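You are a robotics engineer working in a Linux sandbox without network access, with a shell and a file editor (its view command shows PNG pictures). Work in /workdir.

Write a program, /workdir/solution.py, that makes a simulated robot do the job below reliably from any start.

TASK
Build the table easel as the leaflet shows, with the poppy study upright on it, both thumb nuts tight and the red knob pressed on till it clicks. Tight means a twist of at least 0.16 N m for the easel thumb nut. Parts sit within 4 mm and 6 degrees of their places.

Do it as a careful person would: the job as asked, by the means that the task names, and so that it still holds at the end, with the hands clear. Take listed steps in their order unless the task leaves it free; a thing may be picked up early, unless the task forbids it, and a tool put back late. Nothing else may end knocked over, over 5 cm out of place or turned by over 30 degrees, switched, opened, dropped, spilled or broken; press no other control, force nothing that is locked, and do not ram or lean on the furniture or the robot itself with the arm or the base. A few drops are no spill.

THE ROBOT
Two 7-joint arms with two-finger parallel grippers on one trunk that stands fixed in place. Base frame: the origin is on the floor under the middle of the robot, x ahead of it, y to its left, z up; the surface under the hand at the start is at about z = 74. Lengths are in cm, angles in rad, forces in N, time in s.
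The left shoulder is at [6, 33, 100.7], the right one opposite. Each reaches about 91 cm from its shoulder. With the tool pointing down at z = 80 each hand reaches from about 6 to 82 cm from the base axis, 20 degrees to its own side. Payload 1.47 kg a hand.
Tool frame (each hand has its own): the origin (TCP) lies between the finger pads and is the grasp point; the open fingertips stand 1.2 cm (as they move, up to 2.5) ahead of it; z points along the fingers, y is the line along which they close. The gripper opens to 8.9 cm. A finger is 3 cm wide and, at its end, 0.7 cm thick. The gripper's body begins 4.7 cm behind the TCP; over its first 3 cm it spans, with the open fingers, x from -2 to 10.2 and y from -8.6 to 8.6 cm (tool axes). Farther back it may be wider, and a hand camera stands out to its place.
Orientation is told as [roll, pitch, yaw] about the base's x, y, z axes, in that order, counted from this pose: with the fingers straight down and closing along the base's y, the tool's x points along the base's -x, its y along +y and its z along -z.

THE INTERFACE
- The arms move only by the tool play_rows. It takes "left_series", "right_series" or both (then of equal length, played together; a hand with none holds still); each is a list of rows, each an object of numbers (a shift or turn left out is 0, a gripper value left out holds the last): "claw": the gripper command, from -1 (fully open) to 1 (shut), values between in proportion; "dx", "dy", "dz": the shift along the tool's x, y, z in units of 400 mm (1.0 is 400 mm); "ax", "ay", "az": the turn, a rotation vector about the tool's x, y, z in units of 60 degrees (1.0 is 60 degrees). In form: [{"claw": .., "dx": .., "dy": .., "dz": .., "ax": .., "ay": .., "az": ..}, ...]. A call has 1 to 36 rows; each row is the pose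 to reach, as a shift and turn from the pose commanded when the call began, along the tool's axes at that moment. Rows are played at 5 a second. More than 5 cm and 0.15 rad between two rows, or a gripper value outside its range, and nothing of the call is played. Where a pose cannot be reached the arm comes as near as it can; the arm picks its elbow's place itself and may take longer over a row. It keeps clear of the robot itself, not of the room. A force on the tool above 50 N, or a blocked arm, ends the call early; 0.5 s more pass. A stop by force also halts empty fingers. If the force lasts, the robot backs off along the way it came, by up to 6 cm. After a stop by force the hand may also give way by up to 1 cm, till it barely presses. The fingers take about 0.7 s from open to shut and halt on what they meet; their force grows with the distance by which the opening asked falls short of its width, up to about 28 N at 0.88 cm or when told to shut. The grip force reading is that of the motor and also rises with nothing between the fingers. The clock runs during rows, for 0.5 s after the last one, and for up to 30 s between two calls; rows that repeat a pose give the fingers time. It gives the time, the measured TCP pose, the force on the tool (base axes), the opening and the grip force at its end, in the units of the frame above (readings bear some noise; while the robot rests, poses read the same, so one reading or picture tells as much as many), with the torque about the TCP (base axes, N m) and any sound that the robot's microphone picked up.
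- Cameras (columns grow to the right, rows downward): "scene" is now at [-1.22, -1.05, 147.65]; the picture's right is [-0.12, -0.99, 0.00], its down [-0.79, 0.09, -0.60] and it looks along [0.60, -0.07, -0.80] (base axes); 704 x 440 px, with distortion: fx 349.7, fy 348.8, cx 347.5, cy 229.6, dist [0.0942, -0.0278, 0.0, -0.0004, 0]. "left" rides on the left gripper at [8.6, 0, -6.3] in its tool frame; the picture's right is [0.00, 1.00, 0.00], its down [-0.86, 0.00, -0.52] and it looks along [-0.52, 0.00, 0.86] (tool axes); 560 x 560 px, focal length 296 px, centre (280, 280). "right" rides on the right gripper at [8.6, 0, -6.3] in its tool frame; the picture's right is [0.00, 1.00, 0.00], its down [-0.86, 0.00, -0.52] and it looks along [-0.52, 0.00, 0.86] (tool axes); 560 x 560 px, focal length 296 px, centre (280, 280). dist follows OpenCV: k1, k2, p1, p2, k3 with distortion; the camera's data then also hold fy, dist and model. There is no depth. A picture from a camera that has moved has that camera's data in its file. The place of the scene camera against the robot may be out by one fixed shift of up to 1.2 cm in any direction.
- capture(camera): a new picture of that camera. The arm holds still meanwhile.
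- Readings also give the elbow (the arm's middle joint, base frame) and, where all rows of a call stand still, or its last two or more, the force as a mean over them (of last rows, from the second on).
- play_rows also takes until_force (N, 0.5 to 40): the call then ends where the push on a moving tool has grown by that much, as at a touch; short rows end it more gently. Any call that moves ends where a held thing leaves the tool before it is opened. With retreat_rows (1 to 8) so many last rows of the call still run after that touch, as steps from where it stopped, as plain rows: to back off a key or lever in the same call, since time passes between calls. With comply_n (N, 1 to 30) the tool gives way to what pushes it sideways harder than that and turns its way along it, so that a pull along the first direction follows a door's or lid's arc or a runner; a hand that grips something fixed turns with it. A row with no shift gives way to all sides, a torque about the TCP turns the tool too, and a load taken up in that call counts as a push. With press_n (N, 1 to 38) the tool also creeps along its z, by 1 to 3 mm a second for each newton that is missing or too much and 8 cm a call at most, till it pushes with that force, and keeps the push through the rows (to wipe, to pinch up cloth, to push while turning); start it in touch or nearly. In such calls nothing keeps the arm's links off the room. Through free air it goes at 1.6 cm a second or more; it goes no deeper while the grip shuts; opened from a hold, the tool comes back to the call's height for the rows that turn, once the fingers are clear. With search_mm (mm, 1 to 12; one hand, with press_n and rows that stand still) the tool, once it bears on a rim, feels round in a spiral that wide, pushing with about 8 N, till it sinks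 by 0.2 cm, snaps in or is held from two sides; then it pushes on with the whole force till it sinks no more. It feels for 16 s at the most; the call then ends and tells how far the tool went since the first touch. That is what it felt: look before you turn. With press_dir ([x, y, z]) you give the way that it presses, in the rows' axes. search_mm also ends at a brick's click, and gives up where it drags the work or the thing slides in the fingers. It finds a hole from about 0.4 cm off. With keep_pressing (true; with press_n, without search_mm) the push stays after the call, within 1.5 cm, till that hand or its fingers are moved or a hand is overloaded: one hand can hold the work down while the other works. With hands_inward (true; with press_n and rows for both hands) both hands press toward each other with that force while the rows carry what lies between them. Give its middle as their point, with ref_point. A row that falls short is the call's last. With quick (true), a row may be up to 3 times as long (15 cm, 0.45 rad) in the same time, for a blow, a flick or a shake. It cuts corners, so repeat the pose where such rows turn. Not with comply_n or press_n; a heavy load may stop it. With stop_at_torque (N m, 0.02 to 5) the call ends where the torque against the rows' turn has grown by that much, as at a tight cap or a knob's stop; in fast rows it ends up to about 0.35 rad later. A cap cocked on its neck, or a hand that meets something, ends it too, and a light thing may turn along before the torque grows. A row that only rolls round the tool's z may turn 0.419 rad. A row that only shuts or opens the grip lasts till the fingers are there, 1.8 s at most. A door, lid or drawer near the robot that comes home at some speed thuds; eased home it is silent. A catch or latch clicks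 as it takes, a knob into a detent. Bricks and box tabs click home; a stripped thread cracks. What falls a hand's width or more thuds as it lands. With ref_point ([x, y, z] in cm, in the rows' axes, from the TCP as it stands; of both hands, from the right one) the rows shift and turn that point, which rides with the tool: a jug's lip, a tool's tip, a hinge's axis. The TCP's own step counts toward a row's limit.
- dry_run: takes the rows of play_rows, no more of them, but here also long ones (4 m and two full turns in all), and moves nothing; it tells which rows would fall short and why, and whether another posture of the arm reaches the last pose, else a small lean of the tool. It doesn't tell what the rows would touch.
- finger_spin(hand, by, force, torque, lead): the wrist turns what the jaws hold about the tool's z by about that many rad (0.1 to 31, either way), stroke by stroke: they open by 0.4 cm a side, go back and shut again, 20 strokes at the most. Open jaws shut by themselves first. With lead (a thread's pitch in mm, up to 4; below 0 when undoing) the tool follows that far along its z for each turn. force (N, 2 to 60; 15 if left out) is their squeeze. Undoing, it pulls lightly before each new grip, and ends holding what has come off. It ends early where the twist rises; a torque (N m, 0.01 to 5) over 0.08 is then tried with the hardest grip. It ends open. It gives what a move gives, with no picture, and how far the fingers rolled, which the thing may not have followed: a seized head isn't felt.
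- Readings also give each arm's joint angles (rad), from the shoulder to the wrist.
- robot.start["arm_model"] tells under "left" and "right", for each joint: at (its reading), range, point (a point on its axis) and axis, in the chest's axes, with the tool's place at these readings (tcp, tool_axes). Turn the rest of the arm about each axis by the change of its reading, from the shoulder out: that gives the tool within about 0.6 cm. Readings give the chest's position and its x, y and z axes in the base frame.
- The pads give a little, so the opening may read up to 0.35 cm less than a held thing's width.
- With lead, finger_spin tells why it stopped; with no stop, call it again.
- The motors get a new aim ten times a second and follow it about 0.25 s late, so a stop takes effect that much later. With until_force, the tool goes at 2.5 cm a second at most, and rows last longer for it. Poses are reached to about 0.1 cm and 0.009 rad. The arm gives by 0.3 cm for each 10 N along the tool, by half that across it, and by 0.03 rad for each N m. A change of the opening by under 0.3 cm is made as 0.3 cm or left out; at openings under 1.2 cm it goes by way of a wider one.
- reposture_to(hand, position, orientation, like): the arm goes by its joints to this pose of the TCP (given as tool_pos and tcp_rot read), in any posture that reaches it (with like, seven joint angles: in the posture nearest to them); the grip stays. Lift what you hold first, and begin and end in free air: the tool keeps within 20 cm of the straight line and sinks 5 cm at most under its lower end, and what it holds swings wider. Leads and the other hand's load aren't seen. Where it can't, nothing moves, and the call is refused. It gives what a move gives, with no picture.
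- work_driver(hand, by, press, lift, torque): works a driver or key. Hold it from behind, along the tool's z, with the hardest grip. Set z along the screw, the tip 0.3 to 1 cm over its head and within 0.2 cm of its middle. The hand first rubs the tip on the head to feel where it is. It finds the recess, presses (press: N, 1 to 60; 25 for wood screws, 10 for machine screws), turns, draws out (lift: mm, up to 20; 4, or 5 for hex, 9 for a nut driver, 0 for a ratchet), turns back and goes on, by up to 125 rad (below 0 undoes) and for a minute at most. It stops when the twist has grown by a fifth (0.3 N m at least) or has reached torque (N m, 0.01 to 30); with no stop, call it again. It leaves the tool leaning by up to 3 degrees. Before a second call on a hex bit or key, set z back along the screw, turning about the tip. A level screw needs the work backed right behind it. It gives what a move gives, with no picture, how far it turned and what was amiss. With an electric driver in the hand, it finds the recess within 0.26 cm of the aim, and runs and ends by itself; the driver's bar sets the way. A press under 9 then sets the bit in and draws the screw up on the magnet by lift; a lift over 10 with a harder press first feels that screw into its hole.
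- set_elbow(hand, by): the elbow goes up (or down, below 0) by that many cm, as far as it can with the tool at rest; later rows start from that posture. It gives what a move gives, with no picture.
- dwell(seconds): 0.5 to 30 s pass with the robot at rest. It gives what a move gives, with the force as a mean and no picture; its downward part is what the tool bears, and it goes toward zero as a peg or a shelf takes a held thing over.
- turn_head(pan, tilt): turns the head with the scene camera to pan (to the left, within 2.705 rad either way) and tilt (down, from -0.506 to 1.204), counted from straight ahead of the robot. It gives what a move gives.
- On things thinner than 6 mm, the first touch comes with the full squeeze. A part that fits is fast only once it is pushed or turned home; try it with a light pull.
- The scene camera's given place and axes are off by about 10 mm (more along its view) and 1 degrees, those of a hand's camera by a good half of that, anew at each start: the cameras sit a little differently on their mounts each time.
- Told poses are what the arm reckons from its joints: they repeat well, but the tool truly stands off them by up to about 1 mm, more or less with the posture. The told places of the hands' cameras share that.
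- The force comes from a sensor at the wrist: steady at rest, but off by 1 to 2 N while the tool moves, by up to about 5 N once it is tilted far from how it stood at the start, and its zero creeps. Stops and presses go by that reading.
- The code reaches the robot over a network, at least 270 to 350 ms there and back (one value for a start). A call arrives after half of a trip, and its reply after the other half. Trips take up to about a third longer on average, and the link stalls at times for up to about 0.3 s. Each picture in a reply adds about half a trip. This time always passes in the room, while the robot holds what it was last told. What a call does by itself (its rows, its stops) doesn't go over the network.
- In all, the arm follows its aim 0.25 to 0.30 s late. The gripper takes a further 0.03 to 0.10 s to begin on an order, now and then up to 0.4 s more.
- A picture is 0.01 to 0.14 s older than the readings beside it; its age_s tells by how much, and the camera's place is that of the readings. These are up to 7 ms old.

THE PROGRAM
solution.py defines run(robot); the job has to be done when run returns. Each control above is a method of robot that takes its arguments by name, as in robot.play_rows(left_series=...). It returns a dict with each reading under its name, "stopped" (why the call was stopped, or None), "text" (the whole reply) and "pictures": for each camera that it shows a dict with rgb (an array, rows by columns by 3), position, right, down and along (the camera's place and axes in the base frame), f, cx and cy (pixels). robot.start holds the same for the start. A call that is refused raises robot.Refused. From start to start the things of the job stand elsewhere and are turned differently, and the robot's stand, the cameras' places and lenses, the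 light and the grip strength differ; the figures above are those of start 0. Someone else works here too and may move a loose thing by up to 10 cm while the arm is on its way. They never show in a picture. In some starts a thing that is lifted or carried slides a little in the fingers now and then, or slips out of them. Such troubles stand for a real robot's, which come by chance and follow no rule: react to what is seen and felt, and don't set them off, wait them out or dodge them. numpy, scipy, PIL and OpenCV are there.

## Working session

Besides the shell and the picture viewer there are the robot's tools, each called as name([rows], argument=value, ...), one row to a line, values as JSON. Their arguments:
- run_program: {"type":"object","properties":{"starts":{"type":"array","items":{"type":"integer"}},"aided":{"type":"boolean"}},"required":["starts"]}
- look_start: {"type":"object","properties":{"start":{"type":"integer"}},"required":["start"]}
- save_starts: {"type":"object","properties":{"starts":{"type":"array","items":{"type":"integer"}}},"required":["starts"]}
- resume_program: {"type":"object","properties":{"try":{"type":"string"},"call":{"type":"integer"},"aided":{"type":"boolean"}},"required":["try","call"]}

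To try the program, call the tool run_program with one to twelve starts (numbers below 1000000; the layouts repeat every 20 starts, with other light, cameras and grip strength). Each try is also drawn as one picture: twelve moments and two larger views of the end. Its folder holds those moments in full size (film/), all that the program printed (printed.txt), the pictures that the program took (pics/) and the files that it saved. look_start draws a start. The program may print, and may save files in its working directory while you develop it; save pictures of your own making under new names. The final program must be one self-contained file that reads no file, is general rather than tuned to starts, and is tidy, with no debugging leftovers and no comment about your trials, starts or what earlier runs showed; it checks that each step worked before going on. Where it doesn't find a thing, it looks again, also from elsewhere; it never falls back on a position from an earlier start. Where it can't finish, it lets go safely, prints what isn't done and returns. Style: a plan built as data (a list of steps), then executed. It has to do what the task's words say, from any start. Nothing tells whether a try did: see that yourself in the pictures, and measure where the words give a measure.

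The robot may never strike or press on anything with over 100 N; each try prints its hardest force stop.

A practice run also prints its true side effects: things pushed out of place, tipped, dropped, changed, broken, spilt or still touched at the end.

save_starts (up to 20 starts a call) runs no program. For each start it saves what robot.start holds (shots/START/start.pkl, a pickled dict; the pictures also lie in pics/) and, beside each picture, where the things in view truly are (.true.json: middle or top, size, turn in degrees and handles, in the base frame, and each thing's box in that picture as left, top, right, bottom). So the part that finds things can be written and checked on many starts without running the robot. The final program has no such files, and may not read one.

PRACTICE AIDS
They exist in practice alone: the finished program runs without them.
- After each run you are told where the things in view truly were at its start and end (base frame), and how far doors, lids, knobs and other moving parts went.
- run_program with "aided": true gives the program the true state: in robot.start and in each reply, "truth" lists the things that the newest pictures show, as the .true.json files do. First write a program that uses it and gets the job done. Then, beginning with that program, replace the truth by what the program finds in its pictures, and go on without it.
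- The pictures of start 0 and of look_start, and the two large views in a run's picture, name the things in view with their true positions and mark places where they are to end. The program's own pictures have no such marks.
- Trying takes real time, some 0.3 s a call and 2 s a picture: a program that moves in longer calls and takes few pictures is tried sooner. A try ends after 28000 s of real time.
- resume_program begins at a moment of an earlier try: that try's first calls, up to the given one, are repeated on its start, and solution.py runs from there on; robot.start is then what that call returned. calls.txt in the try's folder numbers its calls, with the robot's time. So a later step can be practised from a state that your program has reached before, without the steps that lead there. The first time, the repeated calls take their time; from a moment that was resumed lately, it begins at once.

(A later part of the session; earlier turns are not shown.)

run_program(starts=[2,3,9])

```text
start 2: the program ran to its end; ended at 55 s after 22 calls; force stops 0; side effects: none; picture: runs/012_start2/film.png
truly, at the start (base frame, cm): easel base middle [60.9, -11.0, 75.4], turned -75.0 degrees; easel upright middle [57.6, 29.9, 74.8], turned -90.0 degrees; easel brace middle [45.7, 6.0, 76.4], turned -65.0 degrees; shelf pin middle [41.0, -24.3, 76.0], turned -98.0 degrees; steel washer middle [39.9, -31.8, 75.6], turned -98.0 degrees; easel upright middle [50.7, 23.2, 74.8], turned -109.0 degrees; easel brace middle [64.1, 4.7, 76.4], turned -101.0 degrees; shelf pin middle [40.4, -28.1, 76.0], turned -98.0 degrees; steel washer middle [39.4, -35.6, 75.6], turned -98.0 degrees; easel ledge middle [43.4, -7.4, 75.1], turned -82.0 degrees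; easel mast middle [48.6, 12.0, 74.5], turned -80.0 degrees; easel cross rail middle [34.2, -8.3, 74.6], turned 98.0 degrees; poppy study board middle [60.0, -34.1, 81.5], turned -89.0 degrees; top clamp middle [70.1, 11.1, 74.9], turned -112.0 degrees; small water pot middle [48.3, -30.3, 76.5], turned 3.0 degrees; brush beaker middle [40.2, -47.3, 77.1], turned 128.0 degrees
truly, at the end (base frame, cm): easel base middle [60.9, -11.0, 75.4], turned -75.0 degrees; easel upright middle [57.6, 29.9, 74.8], turned -90.0 degrees; easel brace middle [45.7, 6.0, 76.4], turned -65.0 degrees; shelf pin middle [41.0, -24.3, 76.0], turned -98.0 degrees; steel washer middle [39.9, -31.8, 75.6], turned -98.0 degrees; easel upright middle [50.7, 23.2, 74.8], turned -109.0 degrees; easel brace middle [64.1, 4.7, 76.4], turned -101.0 degrees; shelf pin middle [40.4, -28.1, 76.0], turned -98.0 degrees; steel washer middle [39.4, -35.6, 75.6], turned -98.0 degrees; easel ledge middle [41.4, -9.7, 75.1], turned -83.0 degrees; easel mast middle [48.6, 12.0, 74.5], turned -80.0 degrees; easel cross rail middle [34.2, -8.3, 74.6], turned 98.0 degrees; poppy study board middle [60.0, -34.1, 81.5], turned -89.0 degrees; small water pot middle [48.3, -30.3, 76.5], turned 3.0 degrees; brush beaker middle [40.2, -47.3, 77.1], turned 128.0 degrees; easel thumb nut middle [37.3, -41.1, 74.6], turned 150.0 degrees
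trouble: the fingers met something on their way to the ledge
done up to None t 54.4 wall 87

start 3: the program ran to its end; ended at 64 s after 24 calls; force stops 0; side effects: none; picture: runs/012_start3/film.png
truly, at the start (base frame, cm): easel base middle [56.3, -15.9, 75.4], turned 10.0 degrees; easel upright middle [42.9, 26.2, 74.8], turned -96.0 degrees; easel brace middle [55.1, 1.0, 76.4], turned -77.0 degrees; shelf pin middle [32.3, -19.0, 76.0], turned -76.0 degrees; steel washer middle [34.1, -26.4, 75.6], turned -76.0 degrees; easel upright middle [45.2, 18.6, 74.8], turned -101.0 degrees; easel brace middle [65.7, 3.7, 76.4], turned -103.0 degrees; shelf pin middle [33.2, -22.7, 76.0], turned -76.0 degrees; steel washer middle [34.9, -30.1, 75.6], turned -76.0 degrees; easel ledge middle [36.9, -4.1, 75.1], turned -95.0 degrees; easel mast middle [49.9, 11.6, 74.5], turned -82.0 degrees; easel cross rail middle [28.5, -2.1, 74.6], turned -94.0 degrees; poppy study board middle [54.8, -37.5, 81.5], turned -90.0 degrees; top clamp middle [72.3, 18.3, 74.9], turned 42.0 degrees; small water pot middle [65.4, -31.7, 76.5], turned -65.0 degrees; brush beaker middle [34.2, -44.2, 77.1], turned 109.0 degrees
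truly, at the end (base frame, cm): easel base middle [58.5, -9.7, 75.4], turned 10.0 degrees; shelf pin middle [32.3, -19.0, 76.0], turned -76.0 degrees; steel washer middle [34.1, -26.4, 75.6], turned -76.0 degrees; easel upright middle [45.2, 18.6, 74.8], turned -101.0 degrees; shelf pin middle [33.2, -22.7, 76.0], turned -76.0 degrees; steel washer middle [34.9, -30.1, 75.6], turned -76.0 degrees; easel ledge middle [36.9, -4.1, 75.1], turned -95.0 degrees; easel mast middle [49.9, 11.6, 74.5], turned -82.0 degrees; easel cross rail middle [28.5, -2.1, 74.6], turned -94.0 degrees; poppy study board middle [54.8, -37.5, 81.5], turned -90.0 degrees; small water pot middle [65.4, -31.7, 76.5], turned -65.0 degrees; brush beaker middle [34.2, -44.2, 77.1], turned 109.0 degrees; easel thumb nut middle [39.6, -36.7, 74.6], turned 79.0 degrees; easel thumb nut middle [49.2, -49.0, 74.6], turned -151.0 degrees; mast knob middle [46.1, 1.2, 75.1], turned -25.0 degrees; pin holder middle [33.6, -24.4, 75.0], turned -76.0 degrees
trouble: the fingers did not close on the base
done up to None t 64.2 wall 99

start 9: the program ran to its end; ended at 400 s after 236 calls; force stops 0; side effects: ea pin0 is still touched; picture: runs/012_start9/film.png
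truly, at the start (base frame, cm): easel base middle [70.8, -2.4, 75.4], turned -15.0 degrees; easel upright middle [63.8, 30.9, 74.8], turned -91.0 degrees; easel brace middle [63.7, 10.5, 76.4], turned -94.0 degrees; shelf pin middle [48.8, -16.4, 76.0], turned -90.0 degrees; steel washer middle [48.8, -24.0, 75.6], turned -90.0 degrees; easel upright middle [63.3, 24.4, 74.8], turned -95.0 degrees; easel brace middle [72.3, 10.6, 76.4], turned -95.0 degrees; shelf pin middle [48.8, -20.2, 76.0], turned -90.0 degrees; steel washer middle [48.8, -27.8, 75.6], turned -90.0 degrees; easel ledge middle [53.8, 0.5, 75.1], turned -90.0 degrees; easel mast middle [62.8, 14.6, 74.5], turned -88.0 degrees; easel cross rail middle [47.1, 2.4, 74.6], turned -85.0 degrees; poppy study board middle [66.0, -31.9, 81.5], turned -66.0 degrees; top clamp middle [88.8, 19.6, 74.9], turned -10.0 degrees; small water pot middle [56.4, -44.6, 76.5], turned -166.0 degrees; brush beaker middle [56.0, -36.4, 77.1], turned 39.0 degrees
truly, at the end (base frame, cm): easel base middle [54.4, -3.4, 75.4], turned -4.0 degrees; easel upright middle [62.0, -1.9, 84.6], turned 176.0 degrees; easel brace middle [62.2, 1.0, 77.2], turned -4.0 degrees; shelf pin middle [46.7, -4.9, 80.2], turned -4.0 degrees; steel washer middle [48.8, -23.8, 75.6], turned -90.0 degrees; easel upright middle [47.0, -1.0, 84.6], turned 176.0 degrees; easel brace middle [47.2, 1.9, 77.2], turned -3.0 degrees; shelf pin middle [62.0, -2.1, 80.4], turned -4.0 degrees; steel washer middle [48.8, -27.6, 75.6], turned -90.0 degrees; easel ledge middle [55.9, -54.0, 75.1], turned 150.0 degrees; easel mast middle [62.8, 14.6, 74.5], turned -88.0 degrees; easel cross rail middle [52.8, 21.0, 74.6], turned -180.0 degrees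; poppy study board middle [66.0, -31.9, 81.5], turned -66.0 degrees; small water pot middle [56.4, -44.6, 76.5], turned -166.0 degrees; brush beaker middle [56.0, -36.4, 77.1], turned 39.0 degrees; easel thumb nut middle [42.6, -47.7, 74.6], turned -71.0 degrees
trouble: the pin cannot be lined up
done up to right pin t 399.9 wall 839
```

```bash
cd /workdir; for s in 2 3; do sed -n '/STEP base/,/TROUBLE/p' runs/012_start$s/dbg.txt | cut -c1-130; done; ./lg.sh 012_start9 "STEP right up" 200 | grep -v "in hand\|off by\|STATE"
```

```text
  17   37.8 ==== STEP base
  17   37.8 base track 3.538 [[56.186 -9.027 -0.66 ] [51.5   -7.     0.   ]]
  17   37.8 clearing ledge
  17   37.8 grasp ledge left 5 0.150 [41.945 -9.676 78.061]
  18   47.9    left reposture_to None force [0.1 0.2 0. ] opening 8.890
  19   47.9 measured [[ledge [470] 1.000]] #1
  19   47.9 off by [0.081 0.004]
  20   50.0    left play_rows None force [ 0.1 -0.1  0.1] opening 2.660
  21   53.0    left play_rows stopped in row 10 (left hand): the force on the tool changed by as much as was asked; the commanded 
  22   54.4    left play_rows None force [0.  0.1 0. ] opening 2.660
  22   54.4 TROUBLE Traceback (most recent call last):
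  17   44.2 ==== STEP base
  17   44.2 base track 0.895 [[ 55.136 -12.976   0.085] [ 54.    -10.      0.   ]]
  17   44.2 grasp base left 4 0.170 [ 47.21  -22.582  78.011]
  18   54.6    left reposture_to None force [ 0.1 -0.1  0. ] opening 8.880
  19   54.6 measured [[base [278] 0.970]] #1
  19   54.6 off by [0.074 0.002]
  20   56.9    left play_rows None force [ 0.2 -0.1 -0.1] opening 5.070
  21   59.8    left play_rows None force [ 0.3 -0.1  0.3] opening 5.070
  22   61.3    left play_rows None force [-0.1  0.   0.3] opening 0.000
  23   62.9    left play_rows None force [ 0.  -0.2  0. ] opening 5.120
  24   64.2    left play_rows None force [-0.2  0.1  0.3] opening 5.120
  24   64.2 TROUBLE Traceback (most recent call last):
 60 124.0 ==== STEP right upright
 60 124.0 grasp upright left 3 0.190 [65.584 30.937 77.01 ]
 62 127.6 measured [[upright [167] 0.950]] #9
 67 136.3 measured [[upright [175] 0.810]] #10
 67 136.3 seating left 0.500
 69 142.8 viewpoints 70 31 [1.65 1.694 1.706]
 73 147.8 measured [[upright [175 159] 0.900] [base [141 346] 0.950]] #11
 73 147.8 line up [[0.113 0.108 2.889]] [ 0.003 -0.007 -0.015]
 76 150.8 measured [[upright [176 156] 0.940] [base [161 326] 0.930]] #12
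 76 150.8 line up [[-0.084 0.055 -0.065]] [0.005 0.005 0.002]
 79 153.1 measured [[upright [175 158] 0.940] [base [147 324] 0.940]] #13
 79 153.1 line up [[-0.009 -0.042 -0.003]] [-0.004 -0.002 0.004]
 80 157.0 left play_rows TOUCH 9 [ 0.3 -0.1 0.8] opening 1.600
 80 157.0 pushed 0.530 of 1.050
 81 162.7 left play_rows stopped in row 1 (left hand): it sank and bears again, or is held from two sides; the commanded pose is now the measured one force [0.3 0.1 0.6] 
 81 162.7 felt [-0.06 -0.11 -1.9 ] [0.3 0.1 0.6]
 82 164.4 left play_rows TOUCH 5 [ 0.1 -0.1 1.1] opening 1.600
 82 164.4 pushed 0.000 of 0.420
 82 164.4 left 0.017
 87 169.0 measured [[upright [164 161] 0.940] [base [272 320] 0.960]] #14
 87 169.0 seated right upright [ 0.027 0.017 -0.086 0. -0.001 -0.002]
 87 169.0 ==== STEP left upright
 87 169.0 grasp upright left 3 0.330 [65.042 24.309 77.007]
 90 175.4 measured [[upright [167] 0.950]] #15
 95 183.6 measured [[upright [174] 0.840]] #16
 95 183.6 seating left 0.620
 97 190.0 viewpoints 58 20 [1.194 1.763 1.893]
 99 190.0 measured [[upright [174 0] 0.930] [base [92 323] 0.970]] #17
 99 190.0 line up [[-0.094 0.014 2.790]] [-0.001 0.001 -0.019]
 102 193.1 measured [[upright [175 22] 0.910] [base [113 314] 0.960]] #18
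 102 193.1 line up [[-0.015 0.042 0.057]] [ 0. 0.001 -0.001]
 103 197.6 pushed 1.140 of 1.110
 104 199.2 pushed 0.820 of 0.870
 105 202.0 left play_rows TOUCH 10 [ 0.5 -0.4 1.3] opening 1.600
 105 202.0 pushed 0.620 of 0.950
 105 202.0 left -0.073
 110 206.1 measured [[upright [164 22] 0.950] [base [260 313] 0.980]] #19
 110 206.1 seated left upright [-0.003 -0.033 -0.082 -0.004 0.002 -0.009]
 110 206.1 ==== STEP right brace
 110 206.1 relay brace
 110 206.1 grasp brace left 4 6.240 [63.75 10.556 78.033]
 113 212.5 measured [[brace [62] 0.970]] #20
 118 221.8 measured [[brace [42] 0.980]] #21
 120 225.5 measured [[brace [41] 0.990]] #22
 122 230.7 left play_rows TOUCH 10 [-0.2 0.1 1. ] opening 0.990
 124 233.5 grasp brace left 0 0.090 [55.9 28.914 79.167]
 127 236.7 measured [[brace [68] 0.950]] #23
 132 244.8 measured [[brace [51] 0.920]] #24
 132 244.8 seating left 0.930
 133 249.4 viewpoints 28 15 [0.835 2.167 2.296]
 135 249.4 measured [[brace [51 77] 0.900] [base [222 298] 0.970]] #25
 135 249.4 line up [[-0.044 2.035 2.594]] [0.009 0.012 0.004]
 138 252.6 measured [[brace [51 33] 0.850] [base [214 263] 0.970]] #26
 138 252.6 line up [[0.012 0.021 -0.116]] [-0.003 -0.013 0.003]
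 139 256.3 left play_rows TOUCH 8 [0.1 0.2 0.3] opening 0.990
 139 256.3 pushed 0.430 of 0.930
 140 260.8 left play_rows stopped in row 1 (left hand): it sank and bears again, or is held from two sides; the commanded pose is now the measured one force [-0.1 -0.2 0.
 140 260.8 felt [ 0. 0.03 -1.86] [-0.1 -0.2 0.4]
 141 262.6 left play_rows TOUCH 5 [-0.2 -0.1 1. ] opening 0.990
 141 262.6 pushed -0.000 of 0.440
 141 262.6 left 0.044
 146 266.8 measured [[brace [57 40] 0.900] [base [235 294] 0.960]] #27
 146 266.8 seated right brace [ 0.026 0.07 -0.001 0.002 0.001 0.009]
 146 266.8 ==== STEP left brace
 146 266.8 relay brace
 146 266.8 grasp brace left 4 6.140 [72.38 10.633 78.03 ]
 149 272.1 measured [[brace [62] 0.970]] #28
 154 280.2 measured [[brace [44] 1.000]] #29
 156 283.3 measured [[brace [41] 0.880]] #30
 158 288.6 left play_rows TOUCH 10 [-0.3 0. 0.4] opening 0.990
 160 291.4 grasp brace left 0 0.070 [56.443 30.94 79.167]
 163 294.8 measured [[brace [68] 0.990]] #31
 168 303.0 measured [[brace [49] 1.000]] #32
 168 303.0 seating left 0.860
 169 305.5 viewpoints 35 14 [1.204 1.518 1.726]
 171 305.5 measured [[brace [46 0] 0.980] [base [218 293] 0.950]] #33
 171 305.5 line up [[-0.013 1.861 2.614]] [ 0.004 0.003 -0.003]
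 174 308.8 measured [[brace [42 12] 0.890] [base [215 292] 0.960]] #34
 174 308.8 line up [[-0.101 -0.047 -0.037]] [ 0.003 -0.002 -0.007]
 177 311.1 measured [[brace [43 12] 0.820] [base [219 288] 0.960]] #35
 177 311.1 line up [[0.015 -0.030 -0.000]] [ 0.003 -0.002 0.001]
 178 314.9 left play_rows TOUCH 9 [-0.3 -0.1 0.6] opening 0.990
 178 314.9 pushed 0.540 of 1.050
 179 324.9 felt [ 0.05 0.98 -1.93] [5.4 0.3 3.7]
 180 326.5 left play_rows TOUCH 4 [ 0.4 -1. 0.8] opening 0.990
 180 326.5 pushed 0.000 of 0.380
 180 326.5 left -0.021
 185 330.9 measured [[brace [56 15] 0.870] [base [226 286] 0.950]] #36
 185 330.9 seated left brace [-0.024 -0.005 -0.017 -0.007 0.002 0.012]
 185 330.9 ==== STEP right pin
 185 330.9 grasp pin left 0 0.890 [ 45.354 -20.16 77.631]
 189 342.4 measured [[pin [40] 0.900]] #37
 194 350.5 measured [[pin [14] 0.860]] #38
 194 350.5 seating left 0.960
 195 353.6 viewpoints 105 1 [3.368]
 197 353.6 measured [[pin [15 0] 1.000] [upright [16 0] 1.000] [base [176 0] 0.990]] #39
 197 353.6 line up [[0.094 -2.704 0.053]] [ 0.001 -0.003 -0.007]
 200 356.6 measured [[pin [14 0] 0.930] [upright [30 0] 0.930] [base [211 0] 0.980]] #40
 200 356.6 line up [[-0.035 0.125 0.102]] [ 0.022 -0.007 0.027]
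 203 358.9 measured [[pin [13 0] 0.850] [upright [29 0] 0.860] [base [201 0] 0.980]] #41
 203 358.9 line up [[0.000 -0.071 -0.106]] [-0.023 0. -0.004]
 206 361.2 measured [[pin [15 0] 0.930] [upright [29 0] 0.970] [base [210 0] 1.000]] #42
 206 361.2 line up [[0.029 0.109 -0.049]] [ 0.005 -0.004 0.003]
 207 365.2 pushed 0.950 of 0.940
 208 368.6 pushed 2.810 of 2.800
 213 372.9 measured [[pin [20 0] 0.850] [base [246 0] 0.990]] #43
 213 372.9 seated right pin [-0.036 0.011 0.052 0.013 0. 0.011]
 213 372.9 ==== STEP left pin
 213 372.9 grasp pin left 0 0.690 [ 45.36 -16.36 77.63]
 215 376.6 measured [[pin [40] 0.820]] #44
 220 384.6 measured [[pin [13] 0.920]] #45
 220 384.6 seating left 1.000
 221 387.6 viewpoints 88 4 [3.331 7.853 8.017]
 223 387.6 measured [[pin [12 0] 0.670] [upright [8 0] 0.500] [base [216 0] 0.920]] #46
 223 387.6 line up [[-0.091 -2.422 -0.002]] [0.008 0.001 0.017]
 226 390.6 measured [[pin [21 0] 0.900] [upright [5 0] 0.420] [base [241 0] 1.000]] #47
 226 390.6 line up [[-0.044 0.003 0.146]] [ 0.024 -0.008 -0.007]
 229 393.0 measured [[pin [13 0] 1.000] [upright [5 0] 0.420] [base [241 0] 0.990]] #48
 229 393.0 line up [[-0.030 0.039 0.140]] [0.013 0.002 0.004]
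 232 395.3 measured [[pin [16 0] 0.940] [upright [5 0] 0.420] [base [240 0] 1.000]] #49
 232 395.3 line up [[-0.108 0.011 0.151]] [0.023 0. 0.008]
 235 397.6 measured [[pin [14 0] 0.860] [upright [14 0] 1.000] [base [241 0] 1.000]] #50
 235 397.6 line up [[0.121 0.079 -0.085]] [-0.013 0.016 -0.005]
 236 399.9 TROUBLE Traceback (most recent call last):
<run_path>.Trouble: the pin cannot be lined up
```

```bash
cd /workdir; python3 sh.py 012_start9 42 48 -s 1.5 -f; python3 - <<'EOF'
import cv2
im=cv2.imread('/workdir/v/s.png'); cv2.imwrite('/workdir/v/s.png',cv2.resize(im,None,fx=.75,fy=.75,interpolation=cv2.INTER_AREA))
EOF
```

```text
(no output)
```

View /workdir/v/s.png

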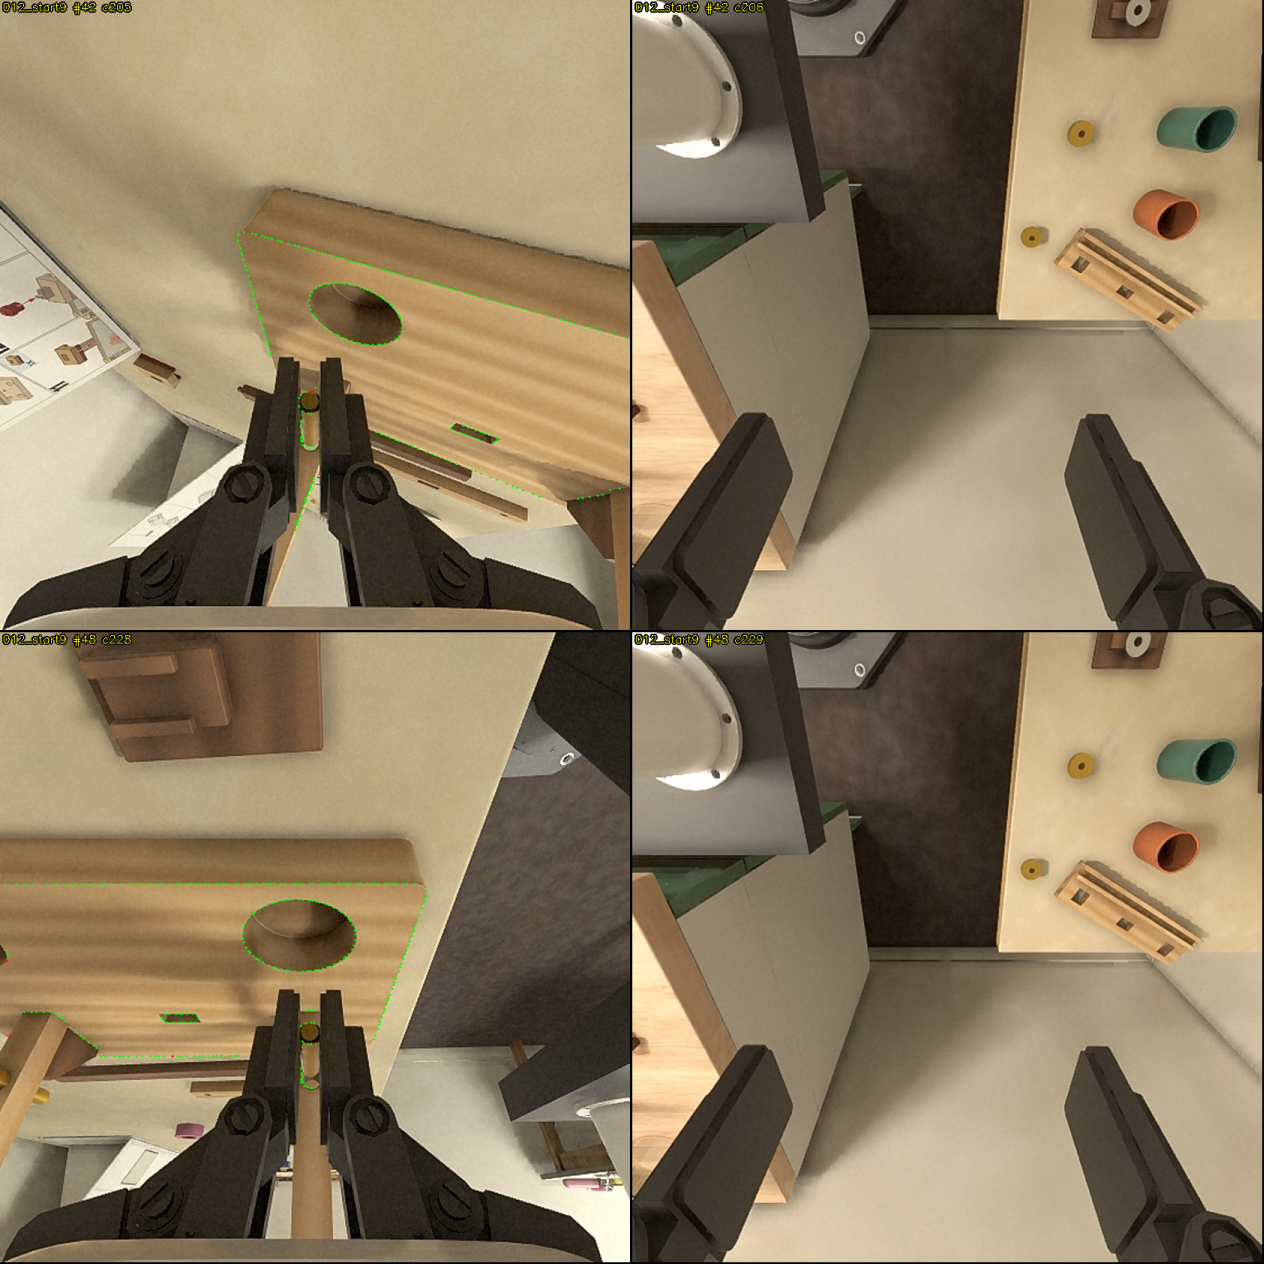

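```bash
cd /workdir; python3 - <<'EOF'
from ed import *
sub('g_scene.py','''        return [t for t in self.things if t.guess and t not in without]
''','''        return [t for t in self.things if t.guess and t not in without
                and (self.base.guess or t.carrier is not self.base)]
''')
between('i_handle.py','    def grasp(','    def held(','''    def grasp(self, thing, stance):
        """Closes the hand on a thing. If a look shows it elsewhere, it is only found again."""
        arm, grip = stance.arm, stance.grip
        opening = grip.width + 2 * grip.play
        LOG("grasp", thing.kind.name, arm.side, thing.kind.grips.index(grip), round(stance.cost, 2), stance.T[:3, 3])
        self.travel(arm, stance.hover, stance.q, stance.sweep(), opening)
        if not self.sight(arm, thing):
            self.relocate(thing, thing.T[:3, 3])
            return False
        part = thing.T @ thing.kind.turns[stance.tag]
        if thing.kind.axis is not None:
            part = pose(part[:3, 3], aligned(stance.T @ inv(grip.T), part, thing.kind.axis))
        goal = part @ grip.T
        LOG("off by", gap(goal, stance.T))
        if (gap(goal, stance.T) > np.array([1.0, 0.2])).any():
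            return False
        sides = hand_boxes(opening + 2).at(along(goal, self.LIFT, [0.35, 0.6]))
        above = pose(self.LIFT * (1 if sides.touch(self.scene.boxes([thing]), 0.5) else 0.6)) @ goal
        arm.move(above, opening=opening)
        if arm.move(goal, step=0.5, until_force=5) and self.still_there(arm, thing):
            arm.set_fingers(0)
            if -0.5 < arm.opening - grip.width < 0.3:
                thing.set(inv(arm.tool) @ part, arm, shift(0, 0, finger_reach(grip.width) - 0.7))
                arm.load, arm.grip = thing, grip
                return True
            arm.set_fingers(opening)
        LOG("missed")
        arm.move(pose(self.LIFT) @ goal)
        return False

    def still_there(self, arm, thing):
        """Whether a last look from between the open fingers leaves no doubt about the thing."""
        seen = self.scene.sightings(thing, self.look(arm))
        fit(seen, [thing.guess])
        LOG("still there", len(seen[0]), support(seen), SHOW([seen[0].view], seen))
        return len(seen[0]) < 40 or support(seen) > 0.45

    def take(self, thing, stance):
        """Grasps and lifts a thing, and sees how it sits in the fingers."""
        if not self.grasp(thing, stance):
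            return False
        arm = stance.arm
        arm.move(pose(Z) @ arm.aim, pose(self.LIFT) @ arm.aim)
        self.check_load(arm)
        return True

    def check_load(self, arm, *others, wide=1.0):
        """Measures the held thing anew, with any things that it is to meet."""
        things = [arm.load, *others]
        if not arm.holds():
            raise Trouble(f"the {arm.load.kind.name} is no longer in the fingers")
        views = self.look(arm, self.other(arm)) if others else self.look(arm)
        guesses = [t.guess for t in things] + [view.chain[1] for view in views]
        before, results = [(g.T, g.home, g.cov) for g in guesses], []
        for bounds in (wide, 3, 8):
            for guess, (guess.T, guess.home, guess.cov) in zip(guesses, before):
                pass
            shares = self.scene.measure(views, things, bounds)
            results.append((shares[0] - 0.015 * bounds, shares, [g.T for g in guesses]))
            if results[-1][0] > 0.68:
                break
        _, shares, poses = max(results, key=lambda result: result[0])
        for guess, T in zip(guesses, poses):
            guess.T = T
        LOG("in hand", to_twist(inv(arm.load.guess.nominal) @ arm.load.guess.T))
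        if others and shares[-1] < 0.55:
            raise Trouble("the base is not where it was")

''')
sub('i_handle.py','''            for guess, (guess.T, guess.home, guess.cov) in zip(guesses, before):
                pass
''','''            for guess, state in zip(guesses, before):
                guess.T, guess.home, guess.cov = state
''')
sub('i_handle.py','''        seen = self.scene.sightings(thing, self.look(arm))
        fit(seen, [thing.guess])
''','''        seen, nudge = self.scene.sightings(thing, self.look(arm)), Guess(cm=0.1, rad=0.01)
        seen[0].chain = seen[0].chain + [nudge]
        fit(seen, [nudge])
''')
sub('e_arm.py','''    def hand(self''','''    def holds(self):
        """Whether the fingers are still as far apart as their load is wide."""
        return self.opening > self.grip.width - 0.5

    def hand(self''')
sub('i_handle.py','''        for _ in range(3):
            picks = {}''','''        for _ in range(4):
            picks = {}''')
sub('i_handle.py','''        gaps = gaps.reshape(len(poses), -1).min(1)
        cost = np.repeat''','''        gaps[(boxes.middle - boxes.extent())[:, 1] < -50] = 0
        gaps = gaps.reshape(len(poses), -1).min(1)
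        cost = np.repeat''')
between('j_build.py','    def seatings(','    # ---- putting it in','''    def seatings(self, step, wishes, without):
        """Stances for putting a part in its place. An arm that reaches round to the other arm's
        side of the easel leaves that little room to watch from."""
        base, turns = self.scene.base.T, KINDS[step.kind].turns
        seat = base @ step.seat @ pose(-step.drop * np.array(step.way))
        found = self.stances(wishes, [seat @ T for T in turns], base[:3, :3] @ step.approach, without)
        for s in found:
            wrist = moved(s.T, -22 * Z) - seat[:3, 3]
            s.cost += 0.15 * max(-wrist[1] * np.sign(s.arm.linkage.shoulder[1]), 0)
        return sorted(found, key=lambda stance: stance.cost)

    def fetch(self, step):
        """Gets the step's part into a hand so that it can be put in place; gives that stance."""
        scene, kind = self.scene, KINDS[step.kind]
        wishes = [(arm, grip) for arm in self.arms for grip in kind.grips if grip.cost < 5]
        keep_out = self.WORK_ROOM.at(scene.base.T)
        for _ in range(8):
            for arm in self.arms:
                if arm.load and arm.load.kind is kind:
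                    found = self.seatings(step, [(arm, self.held(arm))], [arm.load])
                    if found:
                        return found[0]
                if arm.load:
                    self.set_aside(arm, self.handy(arm.load.kind), keep_out)
            things = [t for t in scene.loose() if t.kind is kind]
            seatings = self.seatings(step, wishes, things if len(things) == 1 else [])
            finals = {(s.arm, s.grip): s.cost for s in seatings[::-1]}
            if not finals:
                blocked = self.seatings(step, wishes, scene.loose())
                if not blocked:
                    raise Trouble("no hand reaches the place")
                self.clear(blocked[0].sweep().grown(1.2), keep_out)
                continue
            options = [(s.cost + finals[s.arm, s.grip], thing, s)
                       for thing in things for s in self.picks(thing, finals)]
            if options:
                self.take(*min(options, key=lambda option: option[0])[1:])
            else:
                LOG("relay", kind.name)
                self.shift_thing(things[0], finals, keep_out)
        raise Trouble(f"no {kind.name} could be taken up in a way that serves")

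''')
sub('j_build.py','''            self.check_load(arm, *self.hosts(gate))
''','''            self.check_load(arm, *self.hosts(gate), wide=0.5 if attempt else 1.0)
''')
sub('j_build.py','''            if aside < 0.04 + 0.025 * attempt and''','''            if aside < 0.04 + 0.03 * attempt and''')
sub('j_build.py','''        for attempt in range(5):
            self.check_load''','''        for attempt in range(7):
            self.check_load''')
between('j_build.py','    def do(self',None,'''    def recover(self):
        """Backs both hands off and finds out where things are after a mishap."""
        scene, near = self.scene, self.scene.base.T[:3, 3] if self.scene.base.guess else 50 * X
        for arm in self.arms:
            if arm.load:
                arm.play([arm.aim] * 3, 0)
            if arm.load and not arm.holds():
                arm.load.guess, arm.load, near = None, None, arm.tool[:3, 3]
            self.withdraw(arm, 1.5)
            self.spread(arm)
        for thing in scene.things:
            if not thing.guess:
                self.relocate(thing, near)

    def do(self, step):
        """Carries out a step, starting it afresh after a mishap."""
        for attempt in range(4):
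            try:
                if attempt:
                    self.recover()
                return self.place_base() if step.kind == "base" else self.put_in(step)
            except Trouble as trouble:
                LOG("TROUBLE", trouble)
                reason = str(trouble)
        raise Trouble(reason)
''')
EOF
(python3 fake.py 9 0 1 -v | grep -v viewpoints | grep "seating\|ok\|:" | tr -s ' \n' ' ' | cut -c1-1500)
```

```text
Traceback (most recent call last):
  File "/workdir/fake.py", line 51, in <module>
    for n in a or [n for n in range(20) if os.path.exists(f'v/scene{n}.pkl')]: b=job(n)
                                                                                 ~~~^^^
  File "/workdir/fake.py", line 42, in job
    for step in PLAN: LOG('====',step.name); b.do(step)
                                             ~~~~^^^^^^
  File "all.py", line 2161, in do
    return self.place_base() if step.kind == "base" else self.put_in(step)
           ~~~~~~~~~~~~~~~^^
  File "all.py", line 1921, in place_base
    self.clear(base.shape.hull.grown(0.75).at(np.array(track)),
    ~~~~~~~~~~^^^^^^^^^^^^^^^^^^^^^^^^^^^^^^^^^^^^^^^^^^^^^^^^^
  File "all.py", line 1757, in clear
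    self.shift_thing(thing, self.handy(thing.kind), keep_out + boxes)
    ~~~~~~~~~~~~~~~~^^^^^^^^^^^^^^^^^^^^^^^^^^^^^^^^^^^^^^^^^^^^^^^^^
  File "/workdir/fake.py", line 36, in shift_thing
    def shift_thing(thing,*a): events.append(thing.kind.name); return sh(thing,*a)
                                                                      ~~^^^^^^^^^^
  File "all.py", line 1738, in shift_thing
    if self.take(thing, picks[put.arm, put.grip]):
       ~~~~~~~~~^^^^^^^^^^^^^^^^^^^^^^^^^^^^^^^^^
  File "all.py", line 1638, in take
    if not self.grasp(thing, stance):
           ~~~~~~~~~~^^^^^^^^^^^^^^^
  File "/workdir/fake.py", line 28, in grasp
    def grasp(s,thing,stance): s.robot.width=stance.grip.width; return super().grasp(thing,stance)
                                                                       ~~~~~~~~~~~~~^^^^^^^^^^^^^^
  File "all.py", line 1617, in grasp
    if arm.move(goal, step=0.5, until_force=5) and self.still_there(arm, thing):
                                                   ~~~~~~~~~~~~~~~~^^^^^^^^^^^^
  File "all.py", line 1631, in still_there
    seen[0].chain = seen[0].chain + [nudge]
                    ~~~~^^^
IndexError: list index out of range
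```

```bash
cd /workdir; sed -i 's/    def grasp(s,thing,stance)/    def still_there(s,*a): return True\n&/; s/,.retire.)/,"retire","TROUBLE")/' fake.py; (python3 fake.py 9 0 1 -v | grep "seating\|site\|TROUBLE" | cut -c1-200| tr -s ' \n' ' ' | sed 's/seating //g' | cut -c1-1800); python3 mk.py
```

```text
 81 left 0.52 119 left 0.6 183 left 0.77 239 left 1.03 269 right 0.89 303 right 0.9 341 right 0.22 382 left 0.58 436 right 0.23 485 left 0.79 519 right 0.81 556 right 0.32 632 right 0.33 702 right 0.51 755 left 0.27 794 right 0.05 828 right 0.58 857 right 0.23 9 ok | site [54. -4. 0.] t 875 cpu 16 short 0 ['ledge', 'rail', 'DRAG', 'brace', 'brace', 'clamp'] 51 left 0.46 91 left 0.53 149 left 0.75 203 left 0.72 239 left 2.64 270 left 2.64 301 left 0.55 346 left 0.47 386 right 0.13 433 right 1.08 472 left 0.85 506 right 0.4 608 right 0.14 676 right 0.42 730 left 0.18 772 right 0.07 804 right 0.56 833 right 0.2 Traceback (most recent call last):
  File "/workdir/fake.py", line 52, in <module>
    for n in a or [n for n in range(20) if os.path.exists(f'v/scene{n}.pkl')]: b=job(n)
                                                                                 ~~~^^^
  File "/workdir/fake.py", line 43, in job
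    for step in PLAN: LOG('====',step.name); b.do(step)
                                             ~~~~^^^^^^
  File "all.py", line 2161, in do
    return self.place_base() if step.kind == "base" else self.put_in(step)
                                                         ~~~~~~~~~~~^^^^^^
  File "all.py", line 2129, in put_in
    self.watch(step, gate, stance)
    ~~~~~~~~~~^^^^^^^^^^^^^^^^^^^^
  File "all.py", line 2025, in watch
    if not self.take_viewpoint(watcher, points.mean(0), taken, flaw,
           ~~~~~~~~~~~~~~~~~~~^^^^^^^^^^^^^^^^^^^^^^^^^^^^^^^^^^^^^^
                               reach=(14 + spread / 4, 24 + spread / 4)):
                               ^^^^^^^^^^^^^^^^^^^^^^^^^^^^^^^^^^^^^^^^^
  File "all.py", line 1495, in take_viewpoint
    for tool, q in self.viewpoint(arm, *arguments, **options)[:6]:
                   ~~~~~~~~~~~~~~^^^^^^^^^^^^^^^^^^^^^^^^^^^^
  File "all.py", line 1487, in viewpoint
    costs += 0.3 + 0.05 * seconds(q, arm.joints) + 3 * self.crossed(arm, q, taken)
                                                       ~~~~~~~~~~~~^^^^^^^^^^^^^^^
  File "all.py", line 1466, in crossed
    return self.gaps(arm, swung, taken)[1].reshape(len(q), -1).min(1) < 2.5
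           ~~~~~~~~~^^^^^^^^^^^^^^^^^^^
  File "all.py", line 1355, in gaps
    return tools, np.minimum(hand.reshape(len(q), -1).min(1), links.reshape(len(q), -1).min(1))
                             ~~~~~~~~~~~~^^^^^^^^^^^^
ValueError: cannot reshape array of size 0 into shape (0,newaxis)
```

```bash
cd /workdir; python3 - <<'EOF'
from ed import *
sub('a_math.py','''    def clearance(self''','''    def gaps(self, poses, others, enough=3.0):
        """The least gap to the others, with the boxes carried to each of the poses."""
        return self.at(poses).clearance(others, enough).reshape(-1, len(self)).min(1)

    def clearance(self''')
sub('e_arm.py','''    def links(self, q):''','''    def gaps(self, q, obstacles, enough=3.0):
        """The least gap between the links and the obstacles in each posture."""
        return self.links(q).clearance(obstacles, enough).reshape(-1, 4).min(1)

    def links(self, q):''')
sub('h_motion.py','linkage.links(q).clearance(obstacles, 3).reshape(-1, 4).min(1)','linkage.gaps(q, obstacles)')
sub('h_motion.py','''(tools[:, 2, 2] < 0.05) & (hand.at(tools).clearance(room, 0.2)
                                  .reshape(len(tools), -1).min(1) > 0.05))
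            gaps = hand.at(along(tools[tags], way, shares)).clearance(things, 1.3)
            gaps = gaps.reshape(len(tags), len(shares), len(hand)).min(2)
''','''(tools[:, 2, 2] < 0.05) & (hand.gaps(tools, room, 0.2) > 0.05))
            gaps = hand.gaps(along(tools[tags], way, shares), things, 1.3).reshape(-1, len(shares))
''')
sub('h_motion.py','''        hand = arm.hand().at(tools).clearance(obstacles + self.trunk, 3.5)
        links = arm.linkage.links(q).clearance(obstacles, 3.5)
        return tools, np.minimum(hand.reshape(len(q), -1).min(1), links.reshape(len(q), -1).min(1))
''','''        return tools, np.minimum(arm.hand().gaps(tools, obstacles + self.trunk, 3.5),
                                 arm.linkage.gaps(q, obstacles, 3.5))
''')
sub('h_motion.py','''            gaps = arm.hand().at(tools).clearance(obstacles).reshape(len(tools), -1).min(1)
            links = arm.linkage.links(q).clearance(obstacles).reshape(len(tools), -1).min(1)
''','''            gaps, links = arm.hand().gaps(tools, obstacles), arm.linkage.gaps(q, obstacles)
''')
sub('h_motion.py','taken)[1].reshape(len(q), -1).min(1)','taken)[1].reshape(-1, 3).min(1)')
sub('h_motion.py','''        gaps = arm.hand().at(tools).clearance(obstacles + self.trunk, 2.5)
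        clear = (gaps.reshape(len(tools), -1).min(1) > 2.2) & (tools[:, 2, 2] < 0.1)
''','''        clear = (arm.hand().gaps(tools, obstacles + self.trunk, 2.5) > 2.2) & (tools[:, 2, 2] < 0.1)
''')
sub('j_build.py','hand.at(tools).clearance(obstacles).reshape(len(tools), -1).min(1)','hand.gaps(tools, obstacles)')
EOF
cat > fk.sh <<'EOF'
#!/bin/bash
# fake-plan layouts on both cores
cd /workdir; printf "%s\n" "$@" | xargs -P2 -I{} sh -c 'python3 fake.py {} 2>&1 | tail -3 | cut -c1-220' | sort -n
EOF
chmod +x fk.sh; python3 mk.py; (./fk.sh 0 1 2 3 4 5 6 7 8 14 16 > v/fk.txt &) ; grep -n "STATE right pin" runs/012_start9/dbg.txt;  python3 mk.py "" runs/012_start9/state_right_pin.pkl
```

```text
392: 213  372.9 STATE right pin
```

resume_program(try="runs/012_start9", call=213)

```text
start 9: the program ran to its end; ended at 582 s after 143 calls; force stops 0; side effects: ea pin0 is still touched; picture: runs/013_start9/film.png
truly, at the start (base frame, cm): easel base middle [70.8, -2.4, 75.4], turned -15.0 degrees; easel upright middle [63.8, 30.9, 74.8], turned -91.0 degrees; easel brace middle [63.7, 10.5, 76.4], turned -94.0 degrees; shelf pin middle [48.8, -16.4, 76.0], turned -90.0 degrees; steel washer middle [48.8, -24.0, 75.6], turned -90.0 degrees; easel upright middle [63.3, 24.4, 74.8], turned -95.0 degrees; easel brace middle [72.3, 10.6, 76.4], turned -95.0 degrees; shelf pin middle [48.8, -20.2, 76.0], turned -90.0 degrees; steel washer middle [48.8, -27.8, 75.6], turned -90.0 degrees; easel ledge middle [53.8, 0.5, 75.1], turned -90.0 degrees; easel mast middle [62.8, 14.6, 74.5], turned -88.0 degrees; easel cross rail middle [47.1, 2.4, 74.6], turned -85.0 degrees; poppy study board middle [66.0, -31.9, 81.5], turned -66.0 degrees; top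 clamp middle [88.8, 19.6, 74.9], turned -10.0 degrees; small water pot middle [56.4, -44.6, 76.5], turned -166.0 degrees; brush beaker middle [56.0, -36.4, 77.1], turned 39.0 degrees
truly, at the end (base frame, cm): easel base middle [54.3, -3.3, 75.4], turned -5.0 degrees; easel upright middle [61.9, -1.9, 84.6], turned 175.0 degrees; easel brace middle [62.2, 1.0, 77.2], turned -5.0 degrees; shelf pin middle [43.8, -5.7, 87.0], turned -4.0 degrees; steel washer middle [48.8, -23.7, 75.6], turned -90.0 degrees; easel upright middle [47.0, -0.7, 84.7], turned 175.0 degrees; easel brace middle [47.2, 2.2, 77.2], turned -4.0 degrees; shelf pin middle [61.9, -2.0, 80.4], turned -5.0 degrees; steel washer middle [48.8, -27.5, 75.6], turned -90.0 degrees; easel ledge middle [55.9, -54.0, 75.1], turned 150.0 degrees; easel mast middle [62.8, 14.6, 74.5], turned -88.0 degrees; easel cross rail middle [52.8, 21.0, 74.6], turned -180.0 degrees; poppy study board middle [66.0, -31.9, 81.5], turned -66.0 degrees; top clamp middle [88.8, 19.6, 74.9], turned -10.0 degrees; small water pot middle [56.4, -44.6, 76.5], turned -166.0 degrees; brush beaker middle [56.0, -36.4, 77.1], turned 39.0 degrees
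trouble: there is no free place for the pin
done up to None t 581.7 wall 679
```

```bash
cd /workdir && ls && wc -l src/*.py && cat v/fk.txt | tail -40
```

```text
all.py
ba0.py
cal006.pkl
cal12L.npy
cal12left.npy
cal12right.npy
d1.py
d2.py
d3.py
d4.py
d5.py
dev.py
devrun.py
e1.py
e2.py
ed.py
fake.py
fk.sh
geo.py
kin0.py
lg.sh
lib0.py
logger.py
mk.py
montage.py
mx.py
p1.py
pics
runs
sh.py
shots
solution.py
src
start0
t0.py
t1.py
t2.py
t3.py
t4.py
t5.py
t6.py
t7.py
t8.py
v
x1.py
x2.py
zm.py
   184 src/a_math.py
   123 src/b_shapes.py
    29 src/c_hand.py
   261 src/d_vision.py
   216 src/e_arm.py
   216 src/f_parts.py
   241 src/g_scene.py
   239 src/h_motion.py
   253 src/i_handle.py
   406 src/j_build.py
  2168 total
      row falls short left [63.   6.3 84. ] [[ 0.29  1.95 -0.15  0.35  0.58  2.56  0.94]]
      row falls short left [63.   6.3 87.2] [[ 0.33  1.24 -0.08  0.36  0.37  1.9   0.69]]
0 ok | site [59.   -4.   -0.15] t 853 cpu 16 short 0 ['ledge', 'DRAG', 'brace', 'brace', 'nut', 'clamp']
1 right washer: no hand can get at the washer | site [49. -7.  0.] t 473 cpu 12 short 0 ['ledge', 'brace', 'DRAG', 'DRAG', 'brace', 'washer', 'washer', 'washer', 'washer']
2 ok | site [51.5 -7.   0. ] t 790 cpu 16 short 0 ['ledge', 'DRAG', 'brace']
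3 ok | site [ 54. -10.   0.] t 809 cpu 18 short 0 ['DRAG', 'brace', 'washer']
4 base: there is no free place for the rail | site [56.5 -4.   0. ] t 22 cpu 2 short 0 ['ledge', 'rail', 'rail', 'rail', 'rail']
5 water pot: there is no clear way for the right arm | site [51.5 -7.   0. ] t 751 cpu 27 short 0 ['DRAG', 'brace']
6 ok | site [51.5 -1.   0. ] t 784 cpu 18 short 0 ['ledge', 'DRAG']
7 ok | site [54. -7.  0.] t 847 cpu 20 short 0 ['ledge', 'brace', 'DRAG', 'brace', 'clamp']
8 cross rail: there is no clear way for the left arm | site [54.   -7.   -0.15] t 361 cpu 11 short 2 ['DRAG', 'ledge']
14 right washer: no hand reaches the place | site [59.  -1.  -0.3] t 471 cpu 12 short 0 ['ledge', 'rail', 'DRAG', 'brace', 'brace']
16 right pin: there is no free place for the study | site [54.   -4.    0.15] t 272 cpu 8 short 0 ['ledge', 'brace', 'beaker', 'DRAG', 'DRAG', 'brace', 'study', 'study', 'study', 'study']
```

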